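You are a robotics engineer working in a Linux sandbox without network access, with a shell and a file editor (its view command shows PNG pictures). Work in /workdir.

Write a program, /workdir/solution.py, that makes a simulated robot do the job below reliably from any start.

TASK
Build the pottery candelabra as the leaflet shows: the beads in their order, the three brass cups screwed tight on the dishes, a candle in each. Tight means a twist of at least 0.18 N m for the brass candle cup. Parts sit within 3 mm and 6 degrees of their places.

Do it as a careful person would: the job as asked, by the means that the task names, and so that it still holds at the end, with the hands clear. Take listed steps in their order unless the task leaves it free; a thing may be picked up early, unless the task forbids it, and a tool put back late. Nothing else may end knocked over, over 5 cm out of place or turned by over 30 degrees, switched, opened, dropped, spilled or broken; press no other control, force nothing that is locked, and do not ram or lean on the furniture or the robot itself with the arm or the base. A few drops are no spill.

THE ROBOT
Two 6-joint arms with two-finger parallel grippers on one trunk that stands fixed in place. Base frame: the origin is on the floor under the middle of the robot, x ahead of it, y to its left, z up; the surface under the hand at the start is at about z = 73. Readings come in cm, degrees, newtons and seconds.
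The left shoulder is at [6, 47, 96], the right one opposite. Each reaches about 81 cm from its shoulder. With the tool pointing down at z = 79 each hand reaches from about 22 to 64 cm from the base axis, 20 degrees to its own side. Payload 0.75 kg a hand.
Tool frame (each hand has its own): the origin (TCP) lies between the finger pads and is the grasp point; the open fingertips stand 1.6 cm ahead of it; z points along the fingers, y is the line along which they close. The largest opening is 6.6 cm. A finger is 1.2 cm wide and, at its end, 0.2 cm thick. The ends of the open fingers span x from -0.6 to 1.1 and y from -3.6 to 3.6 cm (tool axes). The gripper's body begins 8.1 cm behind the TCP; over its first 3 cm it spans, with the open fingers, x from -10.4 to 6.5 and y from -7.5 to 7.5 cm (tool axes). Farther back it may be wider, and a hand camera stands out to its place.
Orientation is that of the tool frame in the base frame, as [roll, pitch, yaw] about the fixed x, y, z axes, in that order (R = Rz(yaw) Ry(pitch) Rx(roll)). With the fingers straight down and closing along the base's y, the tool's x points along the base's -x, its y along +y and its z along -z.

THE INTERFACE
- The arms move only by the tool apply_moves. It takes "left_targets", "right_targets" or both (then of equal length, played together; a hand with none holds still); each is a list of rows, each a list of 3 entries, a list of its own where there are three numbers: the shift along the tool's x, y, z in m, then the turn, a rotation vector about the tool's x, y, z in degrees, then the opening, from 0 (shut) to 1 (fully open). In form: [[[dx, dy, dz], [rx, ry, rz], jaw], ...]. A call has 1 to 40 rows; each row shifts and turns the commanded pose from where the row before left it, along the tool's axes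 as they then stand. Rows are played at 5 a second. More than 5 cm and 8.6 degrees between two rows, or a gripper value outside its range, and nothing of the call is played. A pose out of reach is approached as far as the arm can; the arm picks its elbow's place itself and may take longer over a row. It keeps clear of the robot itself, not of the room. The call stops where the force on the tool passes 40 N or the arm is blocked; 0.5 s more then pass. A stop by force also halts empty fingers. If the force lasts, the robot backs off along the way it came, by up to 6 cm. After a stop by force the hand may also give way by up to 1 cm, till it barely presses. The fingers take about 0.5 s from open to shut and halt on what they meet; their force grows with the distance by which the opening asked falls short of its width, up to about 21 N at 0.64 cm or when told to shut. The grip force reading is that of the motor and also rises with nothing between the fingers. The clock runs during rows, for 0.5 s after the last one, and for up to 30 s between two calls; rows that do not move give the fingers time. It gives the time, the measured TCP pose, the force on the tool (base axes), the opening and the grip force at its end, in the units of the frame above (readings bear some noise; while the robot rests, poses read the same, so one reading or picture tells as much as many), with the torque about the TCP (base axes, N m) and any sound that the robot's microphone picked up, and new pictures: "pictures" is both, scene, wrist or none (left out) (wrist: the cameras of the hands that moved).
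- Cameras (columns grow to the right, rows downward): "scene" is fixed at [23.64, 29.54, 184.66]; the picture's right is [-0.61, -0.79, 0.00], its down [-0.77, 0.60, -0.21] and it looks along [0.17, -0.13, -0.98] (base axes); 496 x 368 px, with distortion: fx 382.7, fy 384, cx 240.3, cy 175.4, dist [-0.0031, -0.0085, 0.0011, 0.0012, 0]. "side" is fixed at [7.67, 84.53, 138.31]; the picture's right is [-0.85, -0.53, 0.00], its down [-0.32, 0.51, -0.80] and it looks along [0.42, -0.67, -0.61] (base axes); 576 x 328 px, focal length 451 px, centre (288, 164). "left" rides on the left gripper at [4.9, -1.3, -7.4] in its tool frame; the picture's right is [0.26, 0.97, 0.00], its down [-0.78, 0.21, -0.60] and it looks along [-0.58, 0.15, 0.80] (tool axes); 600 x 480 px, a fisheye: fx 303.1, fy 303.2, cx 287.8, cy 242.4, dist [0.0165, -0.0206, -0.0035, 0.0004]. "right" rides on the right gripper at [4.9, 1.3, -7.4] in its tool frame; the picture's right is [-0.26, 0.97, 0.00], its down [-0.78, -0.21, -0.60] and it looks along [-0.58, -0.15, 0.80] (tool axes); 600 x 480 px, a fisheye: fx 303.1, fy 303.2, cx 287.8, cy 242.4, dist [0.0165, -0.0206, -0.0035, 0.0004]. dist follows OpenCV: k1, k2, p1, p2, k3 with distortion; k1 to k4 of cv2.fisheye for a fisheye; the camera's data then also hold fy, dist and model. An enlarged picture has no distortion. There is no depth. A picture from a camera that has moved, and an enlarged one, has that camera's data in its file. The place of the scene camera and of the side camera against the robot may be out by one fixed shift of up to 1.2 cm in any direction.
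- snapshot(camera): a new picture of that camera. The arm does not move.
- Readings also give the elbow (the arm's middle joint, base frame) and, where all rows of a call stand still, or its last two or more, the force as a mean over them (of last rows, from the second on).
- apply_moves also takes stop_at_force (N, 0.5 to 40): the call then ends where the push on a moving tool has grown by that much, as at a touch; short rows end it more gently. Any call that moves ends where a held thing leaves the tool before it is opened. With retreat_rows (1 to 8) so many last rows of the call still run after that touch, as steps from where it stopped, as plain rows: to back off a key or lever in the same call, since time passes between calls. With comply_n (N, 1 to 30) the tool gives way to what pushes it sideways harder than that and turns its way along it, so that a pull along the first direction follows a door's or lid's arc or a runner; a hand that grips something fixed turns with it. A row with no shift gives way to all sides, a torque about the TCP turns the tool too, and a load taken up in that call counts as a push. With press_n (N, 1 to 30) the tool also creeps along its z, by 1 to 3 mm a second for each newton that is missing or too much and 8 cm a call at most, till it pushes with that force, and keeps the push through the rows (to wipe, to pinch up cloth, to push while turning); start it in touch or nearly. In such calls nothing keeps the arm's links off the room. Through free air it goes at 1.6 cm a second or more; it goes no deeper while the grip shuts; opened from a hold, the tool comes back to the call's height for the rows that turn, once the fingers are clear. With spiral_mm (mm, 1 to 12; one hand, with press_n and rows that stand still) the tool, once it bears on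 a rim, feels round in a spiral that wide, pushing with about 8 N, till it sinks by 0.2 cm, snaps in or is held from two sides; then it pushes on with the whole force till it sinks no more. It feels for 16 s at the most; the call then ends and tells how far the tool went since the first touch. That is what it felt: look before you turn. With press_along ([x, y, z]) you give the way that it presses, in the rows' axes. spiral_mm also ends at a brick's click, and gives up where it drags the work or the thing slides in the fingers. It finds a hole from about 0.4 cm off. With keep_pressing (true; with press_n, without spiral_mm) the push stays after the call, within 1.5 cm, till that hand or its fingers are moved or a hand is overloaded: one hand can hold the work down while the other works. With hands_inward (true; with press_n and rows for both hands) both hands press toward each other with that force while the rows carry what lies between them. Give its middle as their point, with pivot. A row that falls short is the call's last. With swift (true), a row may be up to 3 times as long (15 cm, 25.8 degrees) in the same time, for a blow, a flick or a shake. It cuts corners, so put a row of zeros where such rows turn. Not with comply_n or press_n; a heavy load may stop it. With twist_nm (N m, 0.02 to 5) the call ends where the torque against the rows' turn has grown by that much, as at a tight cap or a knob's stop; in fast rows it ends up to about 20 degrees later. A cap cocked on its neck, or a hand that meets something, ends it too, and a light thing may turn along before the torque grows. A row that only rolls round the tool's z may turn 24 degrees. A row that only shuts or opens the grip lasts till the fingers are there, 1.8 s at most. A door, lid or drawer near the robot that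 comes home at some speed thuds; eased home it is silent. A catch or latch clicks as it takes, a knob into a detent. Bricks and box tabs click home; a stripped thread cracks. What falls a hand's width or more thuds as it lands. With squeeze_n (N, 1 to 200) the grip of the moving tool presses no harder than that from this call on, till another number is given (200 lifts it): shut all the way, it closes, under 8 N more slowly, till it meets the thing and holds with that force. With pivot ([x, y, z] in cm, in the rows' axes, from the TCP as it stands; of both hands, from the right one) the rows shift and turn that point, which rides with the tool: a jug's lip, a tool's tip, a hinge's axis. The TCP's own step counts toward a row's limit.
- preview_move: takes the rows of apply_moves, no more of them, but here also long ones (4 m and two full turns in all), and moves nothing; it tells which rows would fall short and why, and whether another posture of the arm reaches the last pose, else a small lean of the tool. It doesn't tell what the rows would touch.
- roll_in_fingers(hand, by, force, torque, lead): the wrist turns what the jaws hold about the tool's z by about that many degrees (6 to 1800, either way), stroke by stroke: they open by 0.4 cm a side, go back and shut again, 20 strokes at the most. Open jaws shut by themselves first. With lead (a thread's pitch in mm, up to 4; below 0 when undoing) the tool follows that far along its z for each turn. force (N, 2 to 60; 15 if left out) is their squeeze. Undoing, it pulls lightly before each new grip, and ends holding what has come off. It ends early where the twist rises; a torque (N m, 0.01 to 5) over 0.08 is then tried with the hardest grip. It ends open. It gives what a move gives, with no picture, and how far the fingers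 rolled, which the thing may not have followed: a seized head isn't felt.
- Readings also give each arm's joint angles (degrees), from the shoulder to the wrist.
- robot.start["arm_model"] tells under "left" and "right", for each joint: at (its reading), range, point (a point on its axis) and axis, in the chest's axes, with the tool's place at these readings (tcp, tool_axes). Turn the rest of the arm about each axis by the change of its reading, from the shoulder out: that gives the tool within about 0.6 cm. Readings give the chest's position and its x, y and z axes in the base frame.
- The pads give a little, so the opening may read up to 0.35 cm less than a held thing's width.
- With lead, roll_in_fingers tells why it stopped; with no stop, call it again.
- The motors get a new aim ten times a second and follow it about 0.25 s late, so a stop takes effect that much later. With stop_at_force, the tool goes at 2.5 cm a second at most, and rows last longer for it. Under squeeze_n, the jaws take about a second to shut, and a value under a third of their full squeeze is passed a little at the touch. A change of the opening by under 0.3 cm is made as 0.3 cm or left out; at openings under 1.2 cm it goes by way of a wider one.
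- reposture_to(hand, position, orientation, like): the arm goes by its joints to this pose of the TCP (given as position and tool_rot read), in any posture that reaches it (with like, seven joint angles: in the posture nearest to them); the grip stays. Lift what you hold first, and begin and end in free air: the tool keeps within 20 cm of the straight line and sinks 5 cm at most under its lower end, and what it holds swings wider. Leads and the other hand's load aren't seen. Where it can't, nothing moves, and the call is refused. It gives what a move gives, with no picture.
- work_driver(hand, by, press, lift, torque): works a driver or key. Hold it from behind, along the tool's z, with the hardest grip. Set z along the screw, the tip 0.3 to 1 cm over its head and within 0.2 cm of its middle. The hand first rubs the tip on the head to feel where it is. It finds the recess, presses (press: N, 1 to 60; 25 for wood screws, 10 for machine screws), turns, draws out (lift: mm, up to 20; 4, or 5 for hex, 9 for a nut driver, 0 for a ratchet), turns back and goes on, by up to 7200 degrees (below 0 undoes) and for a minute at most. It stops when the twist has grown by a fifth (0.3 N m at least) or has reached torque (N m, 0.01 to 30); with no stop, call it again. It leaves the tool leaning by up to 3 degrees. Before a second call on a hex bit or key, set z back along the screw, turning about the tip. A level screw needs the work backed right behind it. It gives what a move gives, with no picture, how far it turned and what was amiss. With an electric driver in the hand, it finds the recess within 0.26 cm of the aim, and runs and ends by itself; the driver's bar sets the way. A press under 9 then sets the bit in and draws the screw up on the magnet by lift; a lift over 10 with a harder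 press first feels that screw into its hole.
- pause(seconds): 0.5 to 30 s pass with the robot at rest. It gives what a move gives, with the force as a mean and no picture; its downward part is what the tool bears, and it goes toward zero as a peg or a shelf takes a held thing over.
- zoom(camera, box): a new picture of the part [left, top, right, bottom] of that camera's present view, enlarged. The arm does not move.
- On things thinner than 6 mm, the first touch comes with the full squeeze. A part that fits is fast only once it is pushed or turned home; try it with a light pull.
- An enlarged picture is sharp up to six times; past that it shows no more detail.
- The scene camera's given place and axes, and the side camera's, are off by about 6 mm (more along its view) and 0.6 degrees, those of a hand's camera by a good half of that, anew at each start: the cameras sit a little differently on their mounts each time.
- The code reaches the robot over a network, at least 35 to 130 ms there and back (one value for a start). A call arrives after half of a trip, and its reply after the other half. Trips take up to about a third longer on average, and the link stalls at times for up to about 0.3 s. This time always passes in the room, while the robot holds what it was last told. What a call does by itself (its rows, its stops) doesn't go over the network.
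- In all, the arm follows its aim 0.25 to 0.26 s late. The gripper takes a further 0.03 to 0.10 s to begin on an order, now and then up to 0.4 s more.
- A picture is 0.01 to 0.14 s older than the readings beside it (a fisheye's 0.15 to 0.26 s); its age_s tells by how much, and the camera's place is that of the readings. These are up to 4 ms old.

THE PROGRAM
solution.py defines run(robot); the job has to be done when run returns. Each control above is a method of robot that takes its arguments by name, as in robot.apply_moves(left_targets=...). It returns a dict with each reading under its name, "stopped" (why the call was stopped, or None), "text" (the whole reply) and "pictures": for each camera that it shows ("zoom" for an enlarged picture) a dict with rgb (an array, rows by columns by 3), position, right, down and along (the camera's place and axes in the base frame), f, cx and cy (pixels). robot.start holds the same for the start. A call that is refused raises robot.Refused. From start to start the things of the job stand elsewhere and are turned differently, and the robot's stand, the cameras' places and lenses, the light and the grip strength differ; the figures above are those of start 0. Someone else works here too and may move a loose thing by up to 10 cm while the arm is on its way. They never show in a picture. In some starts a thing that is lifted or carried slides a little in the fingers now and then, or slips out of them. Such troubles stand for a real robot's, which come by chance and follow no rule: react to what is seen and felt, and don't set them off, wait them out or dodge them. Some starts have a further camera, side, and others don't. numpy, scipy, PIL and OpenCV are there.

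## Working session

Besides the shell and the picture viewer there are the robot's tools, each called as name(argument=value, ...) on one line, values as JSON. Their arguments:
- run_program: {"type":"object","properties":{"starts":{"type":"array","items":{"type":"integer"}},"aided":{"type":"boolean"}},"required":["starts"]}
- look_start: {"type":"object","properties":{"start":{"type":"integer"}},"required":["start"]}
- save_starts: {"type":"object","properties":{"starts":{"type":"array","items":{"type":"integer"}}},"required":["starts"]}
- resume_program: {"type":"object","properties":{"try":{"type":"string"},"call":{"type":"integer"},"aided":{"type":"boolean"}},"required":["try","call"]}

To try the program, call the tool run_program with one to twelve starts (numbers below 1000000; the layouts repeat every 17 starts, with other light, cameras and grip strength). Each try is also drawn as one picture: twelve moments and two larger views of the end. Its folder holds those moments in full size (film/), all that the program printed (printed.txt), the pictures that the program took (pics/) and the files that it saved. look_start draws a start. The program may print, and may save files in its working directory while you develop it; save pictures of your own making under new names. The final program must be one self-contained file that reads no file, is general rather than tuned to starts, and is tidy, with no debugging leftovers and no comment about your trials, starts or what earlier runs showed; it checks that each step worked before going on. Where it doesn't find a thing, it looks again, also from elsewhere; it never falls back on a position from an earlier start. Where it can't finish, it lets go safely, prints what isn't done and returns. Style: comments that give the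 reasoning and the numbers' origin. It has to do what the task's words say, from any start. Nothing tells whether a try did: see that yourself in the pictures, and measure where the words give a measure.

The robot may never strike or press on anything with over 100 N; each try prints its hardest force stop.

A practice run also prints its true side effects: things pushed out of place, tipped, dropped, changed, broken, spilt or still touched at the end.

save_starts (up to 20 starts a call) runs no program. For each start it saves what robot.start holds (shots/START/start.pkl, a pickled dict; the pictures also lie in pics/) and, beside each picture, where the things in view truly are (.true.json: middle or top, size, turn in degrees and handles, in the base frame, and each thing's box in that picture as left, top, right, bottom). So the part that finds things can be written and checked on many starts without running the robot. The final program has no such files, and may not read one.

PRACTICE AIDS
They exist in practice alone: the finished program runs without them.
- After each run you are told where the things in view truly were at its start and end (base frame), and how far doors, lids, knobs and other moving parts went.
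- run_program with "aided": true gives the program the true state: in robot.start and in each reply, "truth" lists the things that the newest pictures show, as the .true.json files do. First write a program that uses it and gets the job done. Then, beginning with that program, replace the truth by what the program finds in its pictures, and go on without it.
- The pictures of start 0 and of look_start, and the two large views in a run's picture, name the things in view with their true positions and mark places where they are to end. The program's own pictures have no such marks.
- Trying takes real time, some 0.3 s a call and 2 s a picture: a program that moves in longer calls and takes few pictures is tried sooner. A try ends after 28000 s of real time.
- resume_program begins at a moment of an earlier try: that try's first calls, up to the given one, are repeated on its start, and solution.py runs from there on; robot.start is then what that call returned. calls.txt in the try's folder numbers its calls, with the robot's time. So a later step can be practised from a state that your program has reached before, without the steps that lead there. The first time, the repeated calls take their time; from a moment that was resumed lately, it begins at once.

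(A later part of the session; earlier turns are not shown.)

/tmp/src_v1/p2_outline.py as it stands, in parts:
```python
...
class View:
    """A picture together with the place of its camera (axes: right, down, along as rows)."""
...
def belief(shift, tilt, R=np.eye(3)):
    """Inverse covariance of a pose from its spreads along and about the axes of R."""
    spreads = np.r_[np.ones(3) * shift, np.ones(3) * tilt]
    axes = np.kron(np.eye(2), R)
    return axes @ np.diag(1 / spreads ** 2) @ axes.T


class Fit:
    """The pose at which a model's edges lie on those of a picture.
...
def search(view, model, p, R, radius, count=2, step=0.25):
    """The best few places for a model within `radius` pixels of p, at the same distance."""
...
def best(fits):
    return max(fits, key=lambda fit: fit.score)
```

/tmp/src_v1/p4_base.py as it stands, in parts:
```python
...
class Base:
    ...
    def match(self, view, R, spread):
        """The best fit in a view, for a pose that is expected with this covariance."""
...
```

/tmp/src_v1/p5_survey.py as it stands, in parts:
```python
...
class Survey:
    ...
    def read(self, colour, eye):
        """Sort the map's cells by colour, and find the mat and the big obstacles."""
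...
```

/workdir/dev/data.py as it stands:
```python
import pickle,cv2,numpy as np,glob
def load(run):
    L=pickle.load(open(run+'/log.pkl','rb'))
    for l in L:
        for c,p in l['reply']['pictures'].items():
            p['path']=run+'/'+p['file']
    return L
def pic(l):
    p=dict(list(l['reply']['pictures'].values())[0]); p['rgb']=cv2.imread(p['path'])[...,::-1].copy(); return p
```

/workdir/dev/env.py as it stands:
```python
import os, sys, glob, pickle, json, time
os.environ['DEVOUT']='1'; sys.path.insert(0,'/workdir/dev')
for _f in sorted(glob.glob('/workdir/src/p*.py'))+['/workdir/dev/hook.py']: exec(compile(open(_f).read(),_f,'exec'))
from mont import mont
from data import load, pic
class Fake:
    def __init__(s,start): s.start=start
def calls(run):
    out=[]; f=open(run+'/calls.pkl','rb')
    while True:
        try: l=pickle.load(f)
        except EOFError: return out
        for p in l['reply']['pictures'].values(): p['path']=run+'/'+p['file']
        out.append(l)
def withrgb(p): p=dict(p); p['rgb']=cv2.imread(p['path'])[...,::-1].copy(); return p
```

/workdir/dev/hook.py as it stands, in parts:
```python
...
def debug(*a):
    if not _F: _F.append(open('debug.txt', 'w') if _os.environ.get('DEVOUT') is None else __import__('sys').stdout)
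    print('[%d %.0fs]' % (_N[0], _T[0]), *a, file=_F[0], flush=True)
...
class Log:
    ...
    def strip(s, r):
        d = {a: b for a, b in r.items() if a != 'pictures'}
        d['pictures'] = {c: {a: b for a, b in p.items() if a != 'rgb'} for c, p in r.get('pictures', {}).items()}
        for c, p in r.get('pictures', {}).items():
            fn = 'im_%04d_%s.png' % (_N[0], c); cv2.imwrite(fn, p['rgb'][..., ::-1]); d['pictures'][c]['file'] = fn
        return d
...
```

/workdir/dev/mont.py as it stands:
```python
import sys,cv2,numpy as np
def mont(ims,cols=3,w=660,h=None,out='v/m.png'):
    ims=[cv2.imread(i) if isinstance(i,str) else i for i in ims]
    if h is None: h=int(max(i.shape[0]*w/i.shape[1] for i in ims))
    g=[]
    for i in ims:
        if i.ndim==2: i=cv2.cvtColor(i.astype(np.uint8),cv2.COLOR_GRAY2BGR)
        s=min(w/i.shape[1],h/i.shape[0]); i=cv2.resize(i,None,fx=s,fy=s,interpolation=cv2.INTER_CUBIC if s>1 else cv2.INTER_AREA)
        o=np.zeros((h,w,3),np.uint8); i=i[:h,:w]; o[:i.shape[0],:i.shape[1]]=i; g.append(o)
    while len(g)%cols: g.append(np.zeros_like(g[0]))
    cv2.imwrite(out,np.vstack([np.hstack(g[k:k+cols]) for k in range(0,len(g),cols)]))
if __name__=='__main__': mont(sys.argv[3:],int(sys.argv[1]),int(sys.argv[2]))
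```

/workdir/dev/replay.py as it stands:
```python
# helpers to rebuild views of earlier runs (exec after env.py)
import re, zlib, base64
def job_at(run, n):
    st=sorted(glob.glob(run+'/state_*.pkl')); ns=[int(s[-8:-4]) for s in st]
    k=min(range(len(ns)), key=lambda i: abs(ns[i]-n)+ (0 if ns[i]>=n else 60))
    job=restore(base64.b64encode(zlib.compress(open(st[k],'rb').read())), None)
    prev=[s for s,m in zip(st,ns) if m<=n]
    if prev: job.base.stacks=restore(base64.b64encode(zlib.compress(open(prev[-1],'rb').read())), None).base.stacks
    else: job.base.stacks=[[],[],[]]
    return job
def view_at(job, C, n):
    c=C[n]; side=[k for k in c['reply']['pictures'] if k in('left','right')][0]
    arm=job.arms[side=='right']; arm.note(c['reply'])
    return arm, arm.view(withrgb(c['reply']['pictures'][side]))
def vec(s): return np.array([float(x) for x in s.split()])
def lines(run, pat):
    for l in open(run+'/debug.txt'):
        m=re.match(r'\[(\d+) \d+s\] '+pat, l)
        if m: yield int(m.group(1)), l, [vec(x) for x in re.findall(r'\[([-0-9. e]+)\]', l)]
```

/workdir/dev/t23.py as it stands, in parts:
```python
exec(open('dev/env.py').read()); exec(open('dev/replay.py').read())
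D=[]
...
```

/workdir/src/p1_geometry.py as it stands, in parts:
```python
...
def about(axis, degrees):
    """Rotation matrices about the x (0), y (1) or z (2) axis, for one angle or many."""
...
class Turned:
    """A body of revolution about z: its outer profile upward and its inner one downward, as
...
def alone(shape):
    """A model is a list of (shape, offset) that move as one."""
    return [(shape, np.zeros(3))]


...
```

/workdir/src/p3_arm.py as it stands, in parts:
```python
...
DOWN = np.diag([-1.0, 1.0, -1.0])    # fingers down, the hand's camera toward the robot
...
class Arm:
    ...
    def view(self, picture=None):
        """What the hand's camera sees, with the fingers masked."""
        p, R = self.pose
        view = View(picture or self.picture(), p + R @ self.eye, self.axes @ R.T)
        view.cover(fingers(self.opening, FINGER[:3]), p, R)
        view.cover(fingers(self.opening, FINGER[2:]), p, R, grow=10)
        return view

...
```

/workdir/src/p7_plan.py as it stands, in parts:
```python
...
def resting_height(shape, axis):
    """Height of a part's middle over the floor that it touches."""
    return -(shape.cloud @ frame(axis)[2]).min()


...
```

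```bash
cd /workdir && cat > dev/t25.py <<'E'
exec(open('dev/env.py').read())
D=pickle.load(open('dev/loc.pkl','rb'))
def mkview(d):
    v=View(withrgb(d['pic']),d['eye'],d['axes']); v.mask=np.unpackbits(d['mask']).reshape(v.mask.shape); return v
outer=[(1.08, -1.48), (1.36, -1.2), (1.36, 1.48)]; inner=[(1.16, 1.48), (1.04, 1.1), (1.04, -0.2), (0.4, -0.2), (0.4, -1.48)]
V={'old':[(1.36, 1.48), (1.16, 1.48), (1.04, 1.1),(1.08, -1.48), (0.4, -1.48)],
 'new':[(1.36, 1.48), (1.15, 1.48), (0.4,-.2),(1.08, -1.48), (0.4, -1.48)],
 'new2':[(1.36, 1.48), (1.15, 1.48), (1.04,-.2),(0.4,-.2),(1.08, -1.48), (0.4, -1.48)]}
def loc(d,view,shape,sz,ups,tw):
    model=alone(shape); out={}
    for tilt in (0,90,180):
        fits=[]
        for yaw in range(0,360,30) if tilt==90 else (0,):
            R=about(2,yaw)@about(1,tilt); p=np.r_[d['prior'][:2],d['floor']+resting_height(shape,R[:,2])]
            weight=belief([2,2,sz],12 if tilt==90 else tw)
            for place in search(view,model,p,R,80):
                ray=place-view.eye
                for up in ups if tilt!=90 else (0,):
                    q=view.eye+ray*np.clip(((p-view.eye)[2]+up)/ray[2],.8,1.2)
                    f=Fit(view,model,(q,R),weight,(8,5,3,2,1.5,1.5),(p,R)); f.score*=min(f.length/8,1); f.dz=f.p[2]-p[2]; fits.append(f)
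                    if len(ups)>1:
                        f=Fit(view,model,(np.r_[f.p[:2],p[2]+up] if 0 else view.eye+(f.p-view.eye)*((p-view.eye)[2]+up)/(f.p-view.eye)[2],R),weight,(2,1.5,1.5),(p,R)); f.score*=min(f.length/8,1); f.dz=f.p[2]-p[2]; fits.append(f)
        out[tilt]=best(fits)
    return out
cups=[d for d in D if d['kind']=='cup']
cups=[d for d in cups if d['score']<.73 or d['axis'][2]<.98]
views=[mkview(d) for d in cups]
for name,sz,ups,tw in (('new',.5,(0,),4),('new',.25,(0,),4),('new2',.25,(0,),4),('new',.25,(0,.4),4)):
    print(name,sz,ups,tw); sh=Turned(outer,inner,V[name]); t=time.time()
    for d,v in zip(cups,views):
        o=loc(d,v,sh,sz,ups,tw)
        print('  ',d['run'][5:],d['n'],'was %.2f %5.2f ax %5.2f'%(d['score'],d['p'][2]-d['floor']-1.48,d['axis'][2]),' | '.join('%d: %.2f dz %5.2f'%(k,f.score,f.dz) for k,f in o.items()), '<<<' if o[0].score<max(o[90].score,o[180].score)+.05 else '')
    print(time.time()-t)
E
time python dev/t25.py
```

```text
new 0.5 (0,) 4
   022_start0 566 was 0.70  0.16 ax  1.00 0: 0.84 dz  0.10 | 90: 0.53 dz -0.29 | 180: 0.55 dz -0.01 
   022_start1 321 was 0.70  0.10 ax  0.99 0: 0.88 dz  0.36 | 90: 0.48 dz -0.56 | 180: 0.59 dz -0.15 
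   022_start1 433 was 0.72 -0.09 ax  1.00 0: 0.79 dz -0.10 | 90: 0.56 dz -0.28 | 180: 0.65 dz  0.14 
   022_start26 321 was 0.72 -0.08 ax  1.00 0: 0.79 dz  0.04 | 90: 0.63 dz -0.58 | 180: 0.68 dz  0.04 
   022_start3 425 was 0.59 -0.68 ax  1.00 0: 0.57 dz -0.49 | 90: 0.53 dz -0.02 | 180: 0.53 dz  0.16 <<<
   022_start3 453 was 0.59 -0.21 ax -1.00 0: 0.53 dz -0.11 | 90: 0.58 dz -0.34 | 180: 0.60 dz -0.19 <<<
   022_start3 454 was 0.64 -0.80 ax  1.00 0: 0.91 dz  0.24 | 90: 0.43 dz  0.05 | 180: 0.61 dz -0.40 
   022_start3 455 was 0.69 -0.12 ax  1.00 0: 0.75 dz -0.09 | 90: 0.57 dz -0.21 | 180: 0.69 dz  0.11 
   022_start4 516 was 0.72  0.03 ax -0.97 0: 0.78 dz  0.07 | 90: 0.49 dz -0.60 | 180: 0.69 dz  0.31 
   022_start4 517 was 0.62  0.17 ax -0.99 0: 0.84 dz -0.11 | 90: 0.41 dz -0.09 | 180: 0.48 dz -0.42 
   022_start4 521 was 0.65 -0.49 ax  1.00 0: 0.70 dz -0.48 | 90: 0.58 dz -0.40 | 180: 0.59 dz -0.49 
   022_start4 591 was 0.76  0.13 ax -0.98 0: 0.81 dz -0.11 | 90: 0.47 dz -0.19 | 180: 0.57 dz -0.07 
   022_start4 592 was 0.79  0.31 ax -0.98 0: 0.81 dz  0.07 | 90: 0.52 dz -0.66 | 180: 0.79 dz  0.30 <<<
   022_start4 594 was 0.66  0.12 ax  1.00 0: 0.78 dz  0.12 | 90: 0.53 dz -0.22 | 180: 0.57 dz -0.13 
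   022_start4 608 was 0.71 -0.05 ax  1.00 0: 0.79 dz -0.05 | 90: 0.51 dz -0.43 | 180: 0.62 dz  0.19 
   022_start5 533 was 0.70  0.20 ax  1.00 0: 0.77 dz  0.27 | 90: 0.59 dz  0.50 | 180: 0.64 dz -0.24 
   022_start5 599 was 0.76  0.42 ax -0.99 0: 0.82 dz  0.14 | 90: 0.47 dz  0.04 | 180: 0.66 dz  0.37 
   022_start5 600 was 0.66 -0.82 ax  1.00 0: 0.66 dz -0.93 | 90: 0.41 dz -0.36 | 180: 0.68 dz -0.56 <<<
   022_start5 678 was 0.67 -0.27 ax -0.27 0: 0.31 dz  0.02 | 90: 0.71 dz -0.15 | 180: 0.33 dz -0.01 <<<
   022_start5 679 was 0.70 -0.34 ax -0.09 0: 0.35 dz  0.01 | 90: 0.74 dz -0.22 | 180: 0.40 dz -0.30 <<<
   022_start5 716 was 0.72  0.13 ax  1.00 0: 0.81 dz  0.15 | 90: 0.51 dz -0.10 | 180: 0.54 dz  0.02 
   022_start6 313 was 0.51 -0.54 ax  1.00 0: 0.83 dz  0.39 | 90: 0.48 dz -0.36 | 180: 0.51 dz -0.27 
   022_start6 325 was 0.59 -0.33 ax -0.98 0: 0.85 dz  0.41 | 90: 0.51 dz -0.17 | 180: 0.62 dz  0.77 
   022_start6 326 was 0.75  0.75 ax -0.98 0: 0.83 dz  0.44 | 90: 0.49 dz -0.24 | 180: 0.63 dz  0.68 
   022_start6 327 was 0.62  0.82 ax -0.99 0: 0.56 dz -0.53 | 90: 0.59 dz -0.18 | 180: 0.48 dz -0.03 <<<
   022_start6 463 was 0.83  0.01 ax  0.03 0: 0.29 dz -0.09 | 90: 0.87 dz  0.13 | 180: 0.33 dz  0.03 <<<
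   022_start6 464 was 0.79 -0.19 ax -0.01 0: 0.33 dz  0.00 | 90: 0.83 dz -0.08 | 180: 0.35 dz -0.21 <<<
   022_start6 476 was 0.59 -0.34 ax -0.98 0: 0.85 dz  0.49 | 90: 0.49 dz -0.49 | 180: 0.55 dz -0.08 
   022_start6 477 was 0.78  0.85 ax -0.99 0: 0.81 dz  0.65 | 90: 0.51 dz -0.17 | 180: 0.63 dz -0.23 
   022_start6 478 was 0.57 -0.22 ax -0.16 0: 0.58 dz -0.49 | 90: 0.60 dz -0.10 | 180: 0.58 dz -0.01 <<<
   022_start7 330 was 0.55 -0.78 ax  1.00 0: 0.84 dz  0.33 | 90: 0.48 dz -0.11 | 180: 0.53 dz -0.25 
17.773849964141846
new 0.25 (0,) 4
   022_start0 566 was 0.70  0.16 ax  1.00 0: 0.84 dz  0.09 | 90: 0.53 dz -0.13 | 180: 0.55 dz  0.01 
   022_start1 321 was 0.70  0.10 ax  0.99 0: 0.88 dz  0.32 | 90: 0.49 dz  0.01 | 180: 0.60 dz -0.08 
   022_start1 433 was 0.72 -0.09 ax  1.00 0: 0.79 dz -0.09 | 90: 0.46 dz -0.04 | 180: 0.65 dz  0.09 
   022_start26 321 was 0.72 -0.08 ax  1.00 0: 0.80 dz  0.05 | 90: 0.60 dz -0.22 | 180: 0.68 dz  0.05 
   022_start3 425 was 0.59 -0.68 ax  1.00 0: 0.78 dz  0.19 | 90: 0.53 dz -0.01 | 180: 0.54 dz -0.05 
   022_start3 453 was 0.59 -0.21 ax -1.00 0: 0.63 dz  0.16 | 90: 0.56 dz  0.05 | 180: 0.60 dz -0.08 <<<
   022_start3 454 was 0.64 -0.80 ax  1.00 0: 0.91 dz  0.22 | 90: 0.43 dz  0.03 | 180: 0.59 dz -0.21 
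   022_start3 455 was 0.69 -0.12 ax  1.00 0: 0.75 dz -0.08 | 90: 0.58 dz -0.14 | 180: 0.69 dz  0.10 
   022_start4 516 was 0.72  0.03 ax -0.97 0: 0.77 dz  0.06 | 90: 0.47 dz -0.06 | 180: 0.69 dz  0.22 
   022_start4 517 was 0.62  0.17 ax -0.99 0: 0.84 dz -0.09 | 90: 0.41 dz -0.02 | 180: 0.43 dz  0.03 
   022_start4 521 was 0.65 -0.49 ax  1.00 0: 0.69 dz -0.40 | 90: 0.63 dz -0.11 | 180: 0.62 dz -0.29 
   022_start4 591 was 0.76  0.13 ax -0.98 0: 0.81 dz -0.09 | 90: 0.48 dz -0.03 | 180: 0.57 dz -0.01 
   022_start4 592 was 0.79  0.31 ax -0.98 0: 0.81 dz  0.06 | 90: 0.47 dz -0.13 | 180: 0.62 dz  0.07 
   022_start4 594 was 0.66  0.12 ax  1.00 0: 0.78 dz  0.10 | 90: 0.52 dz -0.11 | 180: 0.56 dz -0.02 
   022_start4 608 was 0.71 -0.05 ax  1.00 0: 0.79 dz -0.04 | 90: 0.48 dz -0.08 | 180: 0.62 dz  0.12 
   022_start5 533 was 0.70  0.20 ax  1.00 0: 0.76 dz  0.14 | 90: 0.56 dz  0.08 | 180: 0.63 dz -0.07 
   022_start5 599 was 0.76  0.42 ax -0.99 0: 0.81 dz  0.13 | 90: 0.46 dz  0.02 | 180: 0.66 dz  0.28 
   022_start5 600 was 0.66 -0.82 ax  1.00 0: 0.92 dz  0.15 | 90: 0.39 dz -0.12 | 180: 0.73 dz  0.36 
   022_start5 678 was 0.67 -0.27 ax -0.27 0: 0.30 dz -0.01 | 90: 0.70 dz -0.07 | 180: 0.33 dz -0.00 <<<
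   022_start5 679 was 0.70 -0.34 ax -0.09 0: 0.34 dz  0.01 | 90: 0.74 dz -0.14 | 180: 0.39 dz -0.08 <<<
   022_start5 716 was 0.72  0.13 ax  1.00 0: 0.81 dz  0.14 | 90: 0.51 dz -0.03 | 180: 0.57 dz  0.01 
   022_start6 313 was 0.51 -0.54 ax  1.00 0: 0.83 dz  0.35 | 90: 0.48 dz  0.01 | 180: 0.50 dz -0.11 
   022_start6 325 was 0.59 -0.33 ax -0.98 0: 0.85 dz  0.37 | 90: 0.49 dz -0.11 | 180: 0.53 dz -0.09 
   022_start6 326 was 0.75  0.75 ax -0.98 0: 0.82 dz  0.37 | 90: 0.47 dz -0.13 | 180: 0.55 dz  0.16 
   022_start6 327 was 0.62  0.82 ax -0.99 0: 0.86 dz  0.30 | 90: 0.59 dz -0.12 | 180: 0.48 dz -0.02 
   022_start6 463 was 0.83  0.01 ax  0.03 0: 0.29 dz -0.05 | 90: 0.88 dz  0.14 | 180: 0.34 dz  0.01 <<<
   022_start6 464 was 0.79 -0.19 ax -0.01 0: 0.33 dz -0.01 | 90: 0.83 dz -0.07 | 180: 0.34 dz -0.09 <<<
   022_start6 476 was 0.59 -0.34 ax -0.98 0: 0.84 dz  0.43 | 90: 0.47 dz -0.03 | 180: 0.55 dz -0.04 
   022_start6 477 was 0.78  0.85 ax -0.99 0: 0.77 dz  0.48 | 90: 0.49 dz -0.03 | 180: 0.62 dz -0.14 
   022_start6 478 was 0.57 -0.22 ax -0.16 0: 0.86 dz  0.42 | 90: 0.59 dz -0.07 | 180: 0.58 dz -0.01 
   022_start7 330 was 0.55 -0.78 ax  1.00 0: 0.83 dz  0.28 | 90: 0.47 dz -0.02 | 180: 0.51 dz -0.11 
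13.656370162963867
new2 0.25 (0,) 4
   022_start0 566 was 0.70  0.16 ax  1.00 0: 0.82 dz  0.11 | 90: 0.53 dz -0.13 | 180: 0.55 dz  0.01 
   022_start1 321 was 0.70  0.10 ax  0.99 0: 0.85 dz  0.31 | 90: 0.49 dz  0.01 | 180: 0.60 dz -0.08 
   022_start1 433 was 0.72 -0.09 ax  1.00 0: 0.76 dz -0.09 | 90: 0.46 dz -0.04 | 180: 0.65 dz  0.09 
   022_start26 321 was 0.72 -0.08 ax  1.00 0: 0.77 dz  0.05 | 90: 0.60 dz -0.22 | 180: 0.68 dz  0.05 
   022_start3 425 was 0.59 -0.68 ax  1.00 0: 0.77 dz  0.18 | 90: 0.53 dz -0.01 | 180: 0.54 dz -0.05 
   022_start3 453 was 0.59 -0.21 ax -1.00 0: 0.64 dz  0.14 | 90: 0.56 dz  0.05 | 180: 0.60 dz -0.08 <<<
   022_start3 454 was 0.64 -0.80 ax  1.00 0: 0.89 dz  0.22 | 90: 0.43 dz  0.03 | 180: 0.59 dz -0.21 
   022_start3 455 was 0.69 -0.12 ax  1.00 0: 0.75 dz -0.02 | 90: 0.58 dz -0.14 | 180: 0.69 dz  0.10 
   022_start4 516 was 0.72  0.03 ax -0.97 0: 0.79 dz  0.05 | 90: 0.47 dz -0.06 | 180: 0.69 dz  0.22 
   022_start4 517 was 0.62  0.17 ax -0.99 0: 0.83 dz -0.10 | 90: 0.41 dz -0.02 | 180: 0.43 dz  0.03 
   022_start4 521 was 0.65 -0.49 ax  1.00 0: 0.69 dz -0.40 | 90: 0.63 dz -0.11 | 180: 0.62 dz -0.29 
   022_start4 591 was 0.76  0.13 ax -0.98 0: 0.80 dz -0.10 | 90: 0.48 dz -0.03 | 180: 0.57 dz -0.01 
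   022_start4 592 was 0.79  0.31 ax -0.98 0: 0.81 dz  0.09 | 90: 0.47 dz -0.13 | 180: 0.62 dz  0.07 
   022_start4 594 was 0.66  0.12 ax  1.00 0: 0.76 dz  0.10 | 90: 0.52 dz -0.11 | 180: 0.56 dz -0.02 
   022_start4 608 was 0.71 -0.05 ax  1.00 0: 0.78 dz -0.04 | 90: 0.48 dz -0.08 | 180: 0.62 dz  0.12 
   022_start5 533 was 0.70  0.20 ax  1.00 0: 0.77 dz  0.12 | 90: 0.56 dz  0.08 | 180: 0.63 dz -0.07 
   022_start5 599 was 0.76  0.42 ax -0.99 0: 0.82 dz  0.12 | 90: 0.46 dz  0.02 | 180: 0.66 dz  0.28 
   022_start5 600 was 0.66 -0.82 ax  1.00 0: 0.93 dz  0.15 | 90: 0.39 dz -0.12 | 180: 0.73 dz  0.36 
   022_start5 678 was 0.67 -0.27 ax -0.27 0: 0.30 dz  0.01 | 90: 0.70 dz -0.07 | 180: 0.33 dz -0.00 <<<
   022_start5 679 was 0.70 -0.34 ax -0.09 0: 0.35 dz -0.10 | 90: 0.74 dz -0.14 | 180: 0.39 dz -0.08 <<<
   022_start5 716 was 0.72  0.13 ax  1.00 0: 0.81 dz  0.13 | 90: 0.51 dz -0.03 | 180: 0.57 dz  0.01 
   022_start6 313 was 0.51 -0.54 ax  1.00 0: 0.79 dz  0.35 | 90: 0.48 dz  0.01 | 180: 0.50 dz -0.11 
   022_start6 325 was 0.59 -0.33 ax -0.98 0: 0.81 dz  0.36 | 90: 0.49 dz -0.11 | 180: 0.53 dz -0.09 
   022_start6 326 was 0.75  0.75 ax -0.98 0: 0.85 dz  0.44 | 90: 0.47 dz -0.13 | 180: 0.55 dz  0.16 
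   022_start6 327 was 0.62  0.82 ax -0.99 0: 0.87 dz  0.30 | 90: 0.59 dz -0.12 | 180: 0.48 dz -0.02 
   022_start6 463 was 0.83  0.01 ax  0.03 0: 0.27 dz -0.03 | 90: 0.88 dz  0.14 | 180: 0.34 dz  0.01 <<<
   022_start6 464 was 0.79 -0.19 ax -0.01 0: 0.31 dz -0.01 | 90: 0.83 dz -0.07 | 180: 0.34 dz -0.09 <<<
   022_start6 476 was 0.59 -0.34 ax -0.98 0: 0.83 dz  0.42 | 90: 0.47 dz -0.03 | 180: 0.55 dz -0.04 
   022_start6 477 was 0.78  0.85 ax -0.99 0: 0.80 dz  0.48 | 90: 0.49 dz -0.03 | 180: 0.62 dz -0.14 
   022_start6 478 was 0.57 -0.22 ax -0.16 0: 0.86 dz  0.41 | 90: 0.59 dz -0.07 | 180: 0.58 dz -0.01 
   022_start7 330 was 0.55 -0.78 ax  1.00 0: 0.83 dz  0.29 | 90: 0.47 dz -0.02 | 180: 0.51 dz -0.11 
14.671117305755615
new 0.25 (0, 0.4) 4
   022_start0 566 was 0.70  0.16 ax  1.00 0: 0.84 dz  0.09 | 90: 0.53 dz -0.13 | 180: 0.55 dz  0.01 
   022_start1 321 was 0.70  0.10 ax  0.99 0: 0.88 dz  0.32 | 90: 0.49 dz  0.01 | 180: 0.60 dz -0.08 
   022_start1 433 was 0.72 -0.09 ax  1.00 0: 0.79 dz -0.09 | 90: 0.46 dz -0.04 | 180: 0.66 dz  0.09 
   022_start26 321 was 0.72 -0.08 ax  1.00 0: 0.80 dz  0.05 | 90: 0.60 dz -0.22 | 180: 0.69 dz  0.13 
   022_start3 425 was 0.59 -0.68 ax  1.00 0: 0.78 dz  0.19 | 90: 0.53 dz -0.01 | 180: 0.54 dz -0.01 
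   022_start3 453 was 0.59 -0.21 ax -1.00 0: 0.63 dz  0.16 | 90: 0.56 dz  0.05 | 180: 0.60 dz -0.01 <<<
   022_start3 454 was 0.64 -0.80 ax  1.00 0: 0.91 dz  0.22 | 90: 0.43 dz  0.03 | 180: 0.59 dz -0.21 
   022_start3 455 was 0.69 -0.12 ax  1.00 0: 0.75 dz -0.08 | 90: 0.58 dz -0.14 | 180: 0.70 dz  0.10 
   022_start4 516 was 0.72  0.03 ax -0.97 0: 0.78 dz  0.06 | 90: 0.47 dz -0.06 | 180: 0.69 dz  0.22 
   022_start4 517 was 0.62  0.17 ax -0.99 0: 0.84 dz -0.09 | 90: 0.41 dz -0.02 | 180: 0.57 dz -0.07 
   022_start4 521 was 0.65 -0.49 ax  1.00 0: 0.69 dz -0.40 | 90: 0.63 dz -0.11 | 180: 0.65 dz -0.24 <<<
   022_start4 591 was 0.76  0.13 ax -0.98 0: 0.81 dz -0.09 | 90: 0.48 dz  0.05 | 180: 0.57 dz -0.01 
   022_start4 592 was 0.79  0.31 ax -0.98 0: 0.82 dz  0.08 | 90: 0.47 dz -0.13 | 180: 0.64 dz  0.09 
   022_start4 594 was 0.66  0.12 ax  1.00 0: 0.79 dz  0.10 | 90: 0.52 dz -0.11 | 180: 0.57 dz -0.05 
   022_start4 608 was 0.71 -0.05 ax  1.00 0: 0.79 dz -0.04 | 90: 0.48 dz -0.08 | 180: 0.62 dz  0.12 
   022_start5 533 was 0.70  0.20 ax  1.00 0: 0.77 dz  0.14 | 90: 0.65 dz  0.00 | 180: 0.63 dz -0.07 
   022_start5 599 was 0.76  0.42 ax -0.99 0: 0.81 dz  0.13 | 90: 0.60 dz  0.01 | 180: 0.66 dz  0.29 
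   022_start5 600 was 0.66 -0.82 ax  1.00 0: 0.93 dz  0.15 | 90: 0.40 dz  0.02 | 180: 0.81 dz  0.39 
   022_start5 678 was 0.67 -0.27 ax -0.27 0: 0.30 dz  0.01 | 90: 0.70 dz -0.07 | 180: 0.34 dz  0.02 <<<
   022_start5 679 was 0.70 -0.34 ax -0.09 0: 0.35 dz  0.03 | 90: 0.74 dz -0.15 | 180: 0.39 dz -0.08 <<<
   022_start5 716 was 0.72  0.13 ax  1.00 0: 0.81 dz  0.14 | 90: 0.51 dz -0.03 | 180: 0.57 dz  0.01 
   022_start6 313 was 0.51 -0.54 ax  1.00 0: 0.83 dz  0.35 | 90: 0.48 dz  0.01 | 180: 0.50 dz -0.11 
   022_start6 325 was 0.59 -0.33 ax -0.98 0: 0.85 dz  0.37 | 90: 0.49 dz -0.11 | 180: 0.54 dz -0.11 
   022_start6 326 was 0.75  0.75 ax -0.98 0: 0.83 dz  0.46 | 90: 0.47 dz -0.13 | 180: 0.58 dz -0.05 
   022_start6 327 was 0.62  0.82 ax -0.99 0: 0.87 dz  0.30 | 90: 0.59 dz -0.12 | 180: 0.48 dz -0.02 
   022_start6 463 was 0.83  0.01 ax  0.03 0: 0.29 dz -0.05 | 90: 0.88 dz  0.14 | 180: 0.34 dz  0.01 <<<
   022_start6 464 was 0.79 -0.19 ax -0.01 0: 0.33 dz -0.00 | 90: 0.83 dz -0.07 | 180: 0.34 dz -0.08 <<<
   022_start6 476 was 0.59 -0.34 ax -0.98 0: 0.85 dz  0.43 | 90: 0.50 dz -0.08 | 180: 0.55 dz -0.03 
   022_start6 477 was 0.78  0.85 ax -0.99 0: 0.82 dz  0.55 | 90: 0.66 dz  0.17 | 180: 0.62 dz -0.14 
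   022_start6 478 was 0.57 -0.22 ax -0.16 0: 0.86 dz  0.42 | 90: 0.60 dz -0.09 | 180: 0.60 dz -0.02 
   022_start7 330 was 0.55 -0.78 ax  1.00 0: 0.84 dz  0.28 | 90: 0.47 dz -0.02 | 180: 0.51 dz -0.11 
21.24007534980774
real	1m7.885s
user	1m6.154s
sys	0m1.810s
```

```bash
cd /workdir && cat > dev/t26.py <<'E'
exec(open('dev/env.py').read()); exec(open('dev/replay.py').read())
import collections
cnt=collections.Counter(); ex={}
for run in sorted(glob.glob('runs/02[0-3]_start*')):
    for i,c in enumerate(calls(run)):
        t=c['reply'].get('text','')
        for l in t.split('\n'):
            k=re.sub(r'[-0-9.]+','#',l)[:150]
            cnt[k]+=1; ex[k]=(run,i,l[:300],c['reply'].get('stopped'))
for k,v in cnt.most_common():
    if not re.match(r'(left|right|chest|time)',k): print(v,ex[k])
E
python dev/t26.py | cut -c1-420 | head -50
```

```text
Traceback (most recent call last):
  File "/workdir/dev/t26.py", line 5, in <module>
    for i,c in enumerate(calls(run)):
                         ~~~~~^^^^^
  File "<string>", line 9, in calls
FileNotFoundError: [Errno 2] No such file or directory: 'runs/023_start0/calls.pkl'
```

```bash
cd /workdir && cat > dev/t27.py <<'E'
exec(open('dev/env.py').read()); exec(open('dev/replay.py').read())
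outer=[(1.08, -1.48), (1.36, -1.2), (1.36, 1.48)]; inner=[(1.16, 1.48), (1.04, 1.1), (1.04, -0.2), (0.4, -0.2), (0.4, -1.48)]
V={'old':[(1.36, 1.48), (1.16, 1.48), (1.04, 1.1),(1.08, -1.48), (0.4, -1.48)],
 'new':[(1.36, 1.48), (1.15, 1.48), (0.4,-.2),(1.08, -1.48), (0.4, -1.48)],
 'both':[(1.36, 1.48), (1.15, 1.48), (1.04, 1.1),(0.4,-.2),(1.08, -1.48), (0.4, -1.48)],
 'new2':[(1.36, 1.48), (1.15, 1.48), (1.04,-.2),(0.4,-.2),(1.08, -1.48), (0.4, -1.48)]}
S={k:Turned(outer,inner,v) for k,v in V.items()}; out={k:[] for k in V}
for run in sorted(glob.glob('runs/022_start*')):
    C=calls(run); L=open(run+'/debug.txt').read().split('\n')
    for n,l,v in lines(run,'in hand cup'):
        i=L.index(l.strip('\n')); nxt=L[i+1]
        if 'sight' not in nxt: continue   # upright over the rod
        job=job_at(run,n); arm,view=view_at(job,C,n); p,R=arm.pose
        row=[]
        for k,sh in S.items():
            f=Fit(view,alone(sh),(p+R@(v[0]*[1,0,1]),R@DOWN.T),belief([0.4, 0.05, 0.4], [4, 8, 4], R), (10, 8, 5, 3, 2, 1.5, 1.5),step=.1)
            out[k].append(np.r_[f.score,R.T@(f.p-p)-v[0],(R.T@f.R[:,2])[:2]*57.3])
for k in V: a=np.array(out[k]); print(k,len(a),'mean',a.mean(0),'std',a.std(0),'min',a[:,0].min())
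E
python dev/t27.py
```

```text
old 56 mean [ 0.76  0.   -0.   -0.    0.08 -0.21] std [0.01 0.   0.   0.   0.64 0.6 ] min 0.719287846477649
new 56 mean [ 0.88  0.   -0.   -0.01  0.15 -0.22] std [0.02 0.   0.   0.01 0.63 0.64] min 0.8431423636145292
both 56 mean [ 0.78  0.    0.   -0.01  0.14 -0.21] std [0.01 0.   0.   0.01 0.63 0.64] min 0.7515375534277912
new2 56 mean [ 0.82  0.   -0.   -0.01  0.12 -0.17] std [0.02 0.   0.   0.01 0.63 0.6 ] min 0.7865149675579232
```

```bash
cd /workdir && sed -i "s/02\[0-3\]/02[0-2]/" dev/t26.py && python dev/t26.py | cut -c1-460 | head -50
```

```text
576 ('runs/022_start8', 240, '2.77 times; it has an f, cx and cy of its own', None)
201 ('runs/022_start5', 868, 'stops so far: 5', None)
201 ('runs/022_start5', 868, 'hardest press of base, trunk or arm so far: 40 N', None)
18 ('runs/022_start7', 388, 'stopped in row 22 (left hand): the torque grew by the amount asked; the commanded pose is now the measured one', 'stopped in row 22 (left hand): the torque grew by the amount asked; the commanded pose is now the measured one')
9 ('runs/022_start7', 501, 'stopped in row 22 (right hand): the torque grew by the amount asked; the commanded pose is now the measured one', 'stopped in row 22 (right hand): the torque grew by the amount asked; the commanded pose is now the measured one')
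6 ('runs/022_start5', 608, 'the left wrist leant on something, up to 7 N', None)
4 ('runs/022_start5', 645, "stopped (left hand): the arm was blocked (hand on the robot's body); the commanded pose is now the measured one", "stopped (left hand): the arm was blocked (hand on the robot's body); the commanded pose is now the measured one")
3 ('runs/020_start2', 204, 'fingers rolled: 30.0', None)
3 ('runs/020_start2', 204, 'strokes: 1', None)
3 ('runs/022_start5', 529, 'heard: thud', None)
3 ('runs/022_start4', 333, 'stopped in row 6 (left hand): the held thing left the tool; the commanded pose is now the measured one', 'stopped in row 6 (left hand): the held thing left the tool; the commanded pose is now the measured one')
2 ('runs/020_start2', 203, 'stopped: the twist at the wrist rose to the torque asked for', 'the twist at the wrist rose to the torque asked for')
1 ('runs/021_start0', 257, 'stopped in row 9 (right hand): the arm was blocked (hand on the other arm); the commanded pose is now the measured one', 'stopped in row 9 (right hand): the arm was blocked (hand on the other arm); the commanded pose is now the measured one')
1 ('runs/022_start4', 287, 'stopped in row 7 (right hand): the held thing left the tool; the commanded pose is now the measured one', 'stopped in row 7 (right hand): the held thing left the tool; the commanded pose is now the measured one')
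1 ('runs/022_start5', 606, 'stopped in row 1 (left hand): the arm was blocked (hand on something outside); the commanded pose is now the measured one', 'stopped in row 1 (left hand): the arm was blocked (hand on something outside); the commanded pose is now the measured one')
```

```bash
cd /workdir && sed -i "s/if not re.match.*: print/if not re.match(r'(left|right)_|chest|time',k): print/" dev/t26.py && python dev/t26.py | cut -c1-460 | grep -i "reach\|short\|row" | head -30; python - <<'E'
exec(open('/workdir/dev/env.py').read())
C=calls('/workdir/runs/022_start3')
for i,c in enumerate(C):
    if 'reach' in c['reply'].get('text',''): print(i,list(c['reply'].keys())); print(c['reply']['text']); break
E
```

```text
35 ('runs/022_start6', 34, "left hand out of reach, approached as far as the arm can: row 25 (row 25: the arm would meet the robot's body; short by 0.5 cm and 0.0 degrees)", None)
20 ('runs/021_start26', 317, 'right hand out of reach, approached as far as the arm can: row 4 (row 4: the arm would meet the other arm; short by 2.4 cm and 3.0 degrees)', None)
18 ('runs/022_start7', 388, 'stopped in row 22 (left hand): the torque grew by the amount asked; the commanded pose is now the measured one', 'stopped in row 22 (left hand): the torque grew by the amount asked; the commanded pose is now the measured one')
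16 ('runs/021_start26', 356, 'right hand out of reach, approached as far as the arm can: row 1 (row 1: joint 5 at its end (1 is at the shoulder); short by 3.3 cm and 7.0 degrees)', None)
12 ('runs/022_start5', 527, "right hand out of reach, approached as far as the arm can: row 4 (row 4: the arm would meet the robot's body; short by 0.3 cm and 0.0 degrees)", None)
9 ('runs/022_start7', 501, 'stopped in row 22 (right hand): the torque grew by the amount asked; the commanded pose is now the measured one', 'stopped in row 22 (right hand): the torque grew by the amount asked; the commanded pose is now the measured one')
3 ('runs/022_start4', 333, 'stopped in row 6 (left hand): the held thing left the tool; the commanded pose is now the measured one', 'stopped in row 6 (left hand): the held thing left the tool; the commanded pose is now the measured one')
1 ('runs/021_start0', 257, 'stopped in row 9 (right hand): the arm was blocked (hand on the other arm); the commanded pose is now the measured one', 'stopped in row 9 (right hand): the arm was blocked (hand on the other arm); the commanded pose is now the measured one')
1 ('runs/022_start4', 287, 'stopped in row 7 (right hand): the held thing left the tool; the commanded pose is now the measured one', 'stopped in row 7 (right hand): the held thing left the tool; the commanded pose is now the measured one')
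1 ('runs/022_start5', 606, 'stopped in row 1 (left hand): the arm was blocked (hand on something outside); the commanded pose is now the measured one', 'stopped in row 1 (left hand): the arm was blocked (hand on something outside); the commanded pose is now the measured one')
69 ['stopped', 'text', 'time_s', 'left_position', 'left_tool_rot', 'left_wrist_force', 'left_moment', 'left_finger_gap', 'left_grasp_force', 'left_joint angles', 'left_elbow', 'left hand out of reach, approached as far as the arm can', 'right_position', 'right_tool_rot', 'right_wrist_force', 'right_moment', 'right_finger_gap', 'right_grasp_force', 'right_joint angles', 'right_elbow', "left joints allow a turn about the tool's z of", 'chest position', 'chest axes', 'pictures']
time_s: 123.1
left_position: [26.59, -17.03, 77.43]
left_tool_rot: [-176.7, 41.7, 120.4]
left_wrist_force: [-1.5, 5.6, 1.4]
left_moment: [-0.05, -0.06, 0.0]
left_finger_gap: 6.19
left_grasp_force: 0.0
left_joint angles: [74.1, 56.4, 0.0, 64.3, -20.0, 19.0, 29.8]
left_elbow: [13.8, 19.78, 107.6]
left hand out of reach, approached as far as the arm can: row 1 (row 1: the arm would meet the robot's body; short by 0.8 cm and 0.0 degrees)
right_position: [10.98, -20.65, 103.2]
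right_tool_rot: [178.0, -1.9, -103.1]
right_wrist_force: [-0.1, 0.2, 0.2]
right_moment: [-0.05, -0.02, 0.0]
right_finger_gap: 2.95
right_grasp_force: 0.1
right_joint angles: [77.8, -15.7, 0.0, 112.1, 2.0, 85.5, 0.7]
right_elbow: [5.49, -49.3, 126.51]
left joints allow a turn about the tool's z of: [0.0, -110.0]
chest position: [0.0, 0.01, 95.99]
chest axes: [[1.0, 0.0, 0.0], [0.0, 1.0, 0.0], [0.0, 0.0, 1.0]]
```

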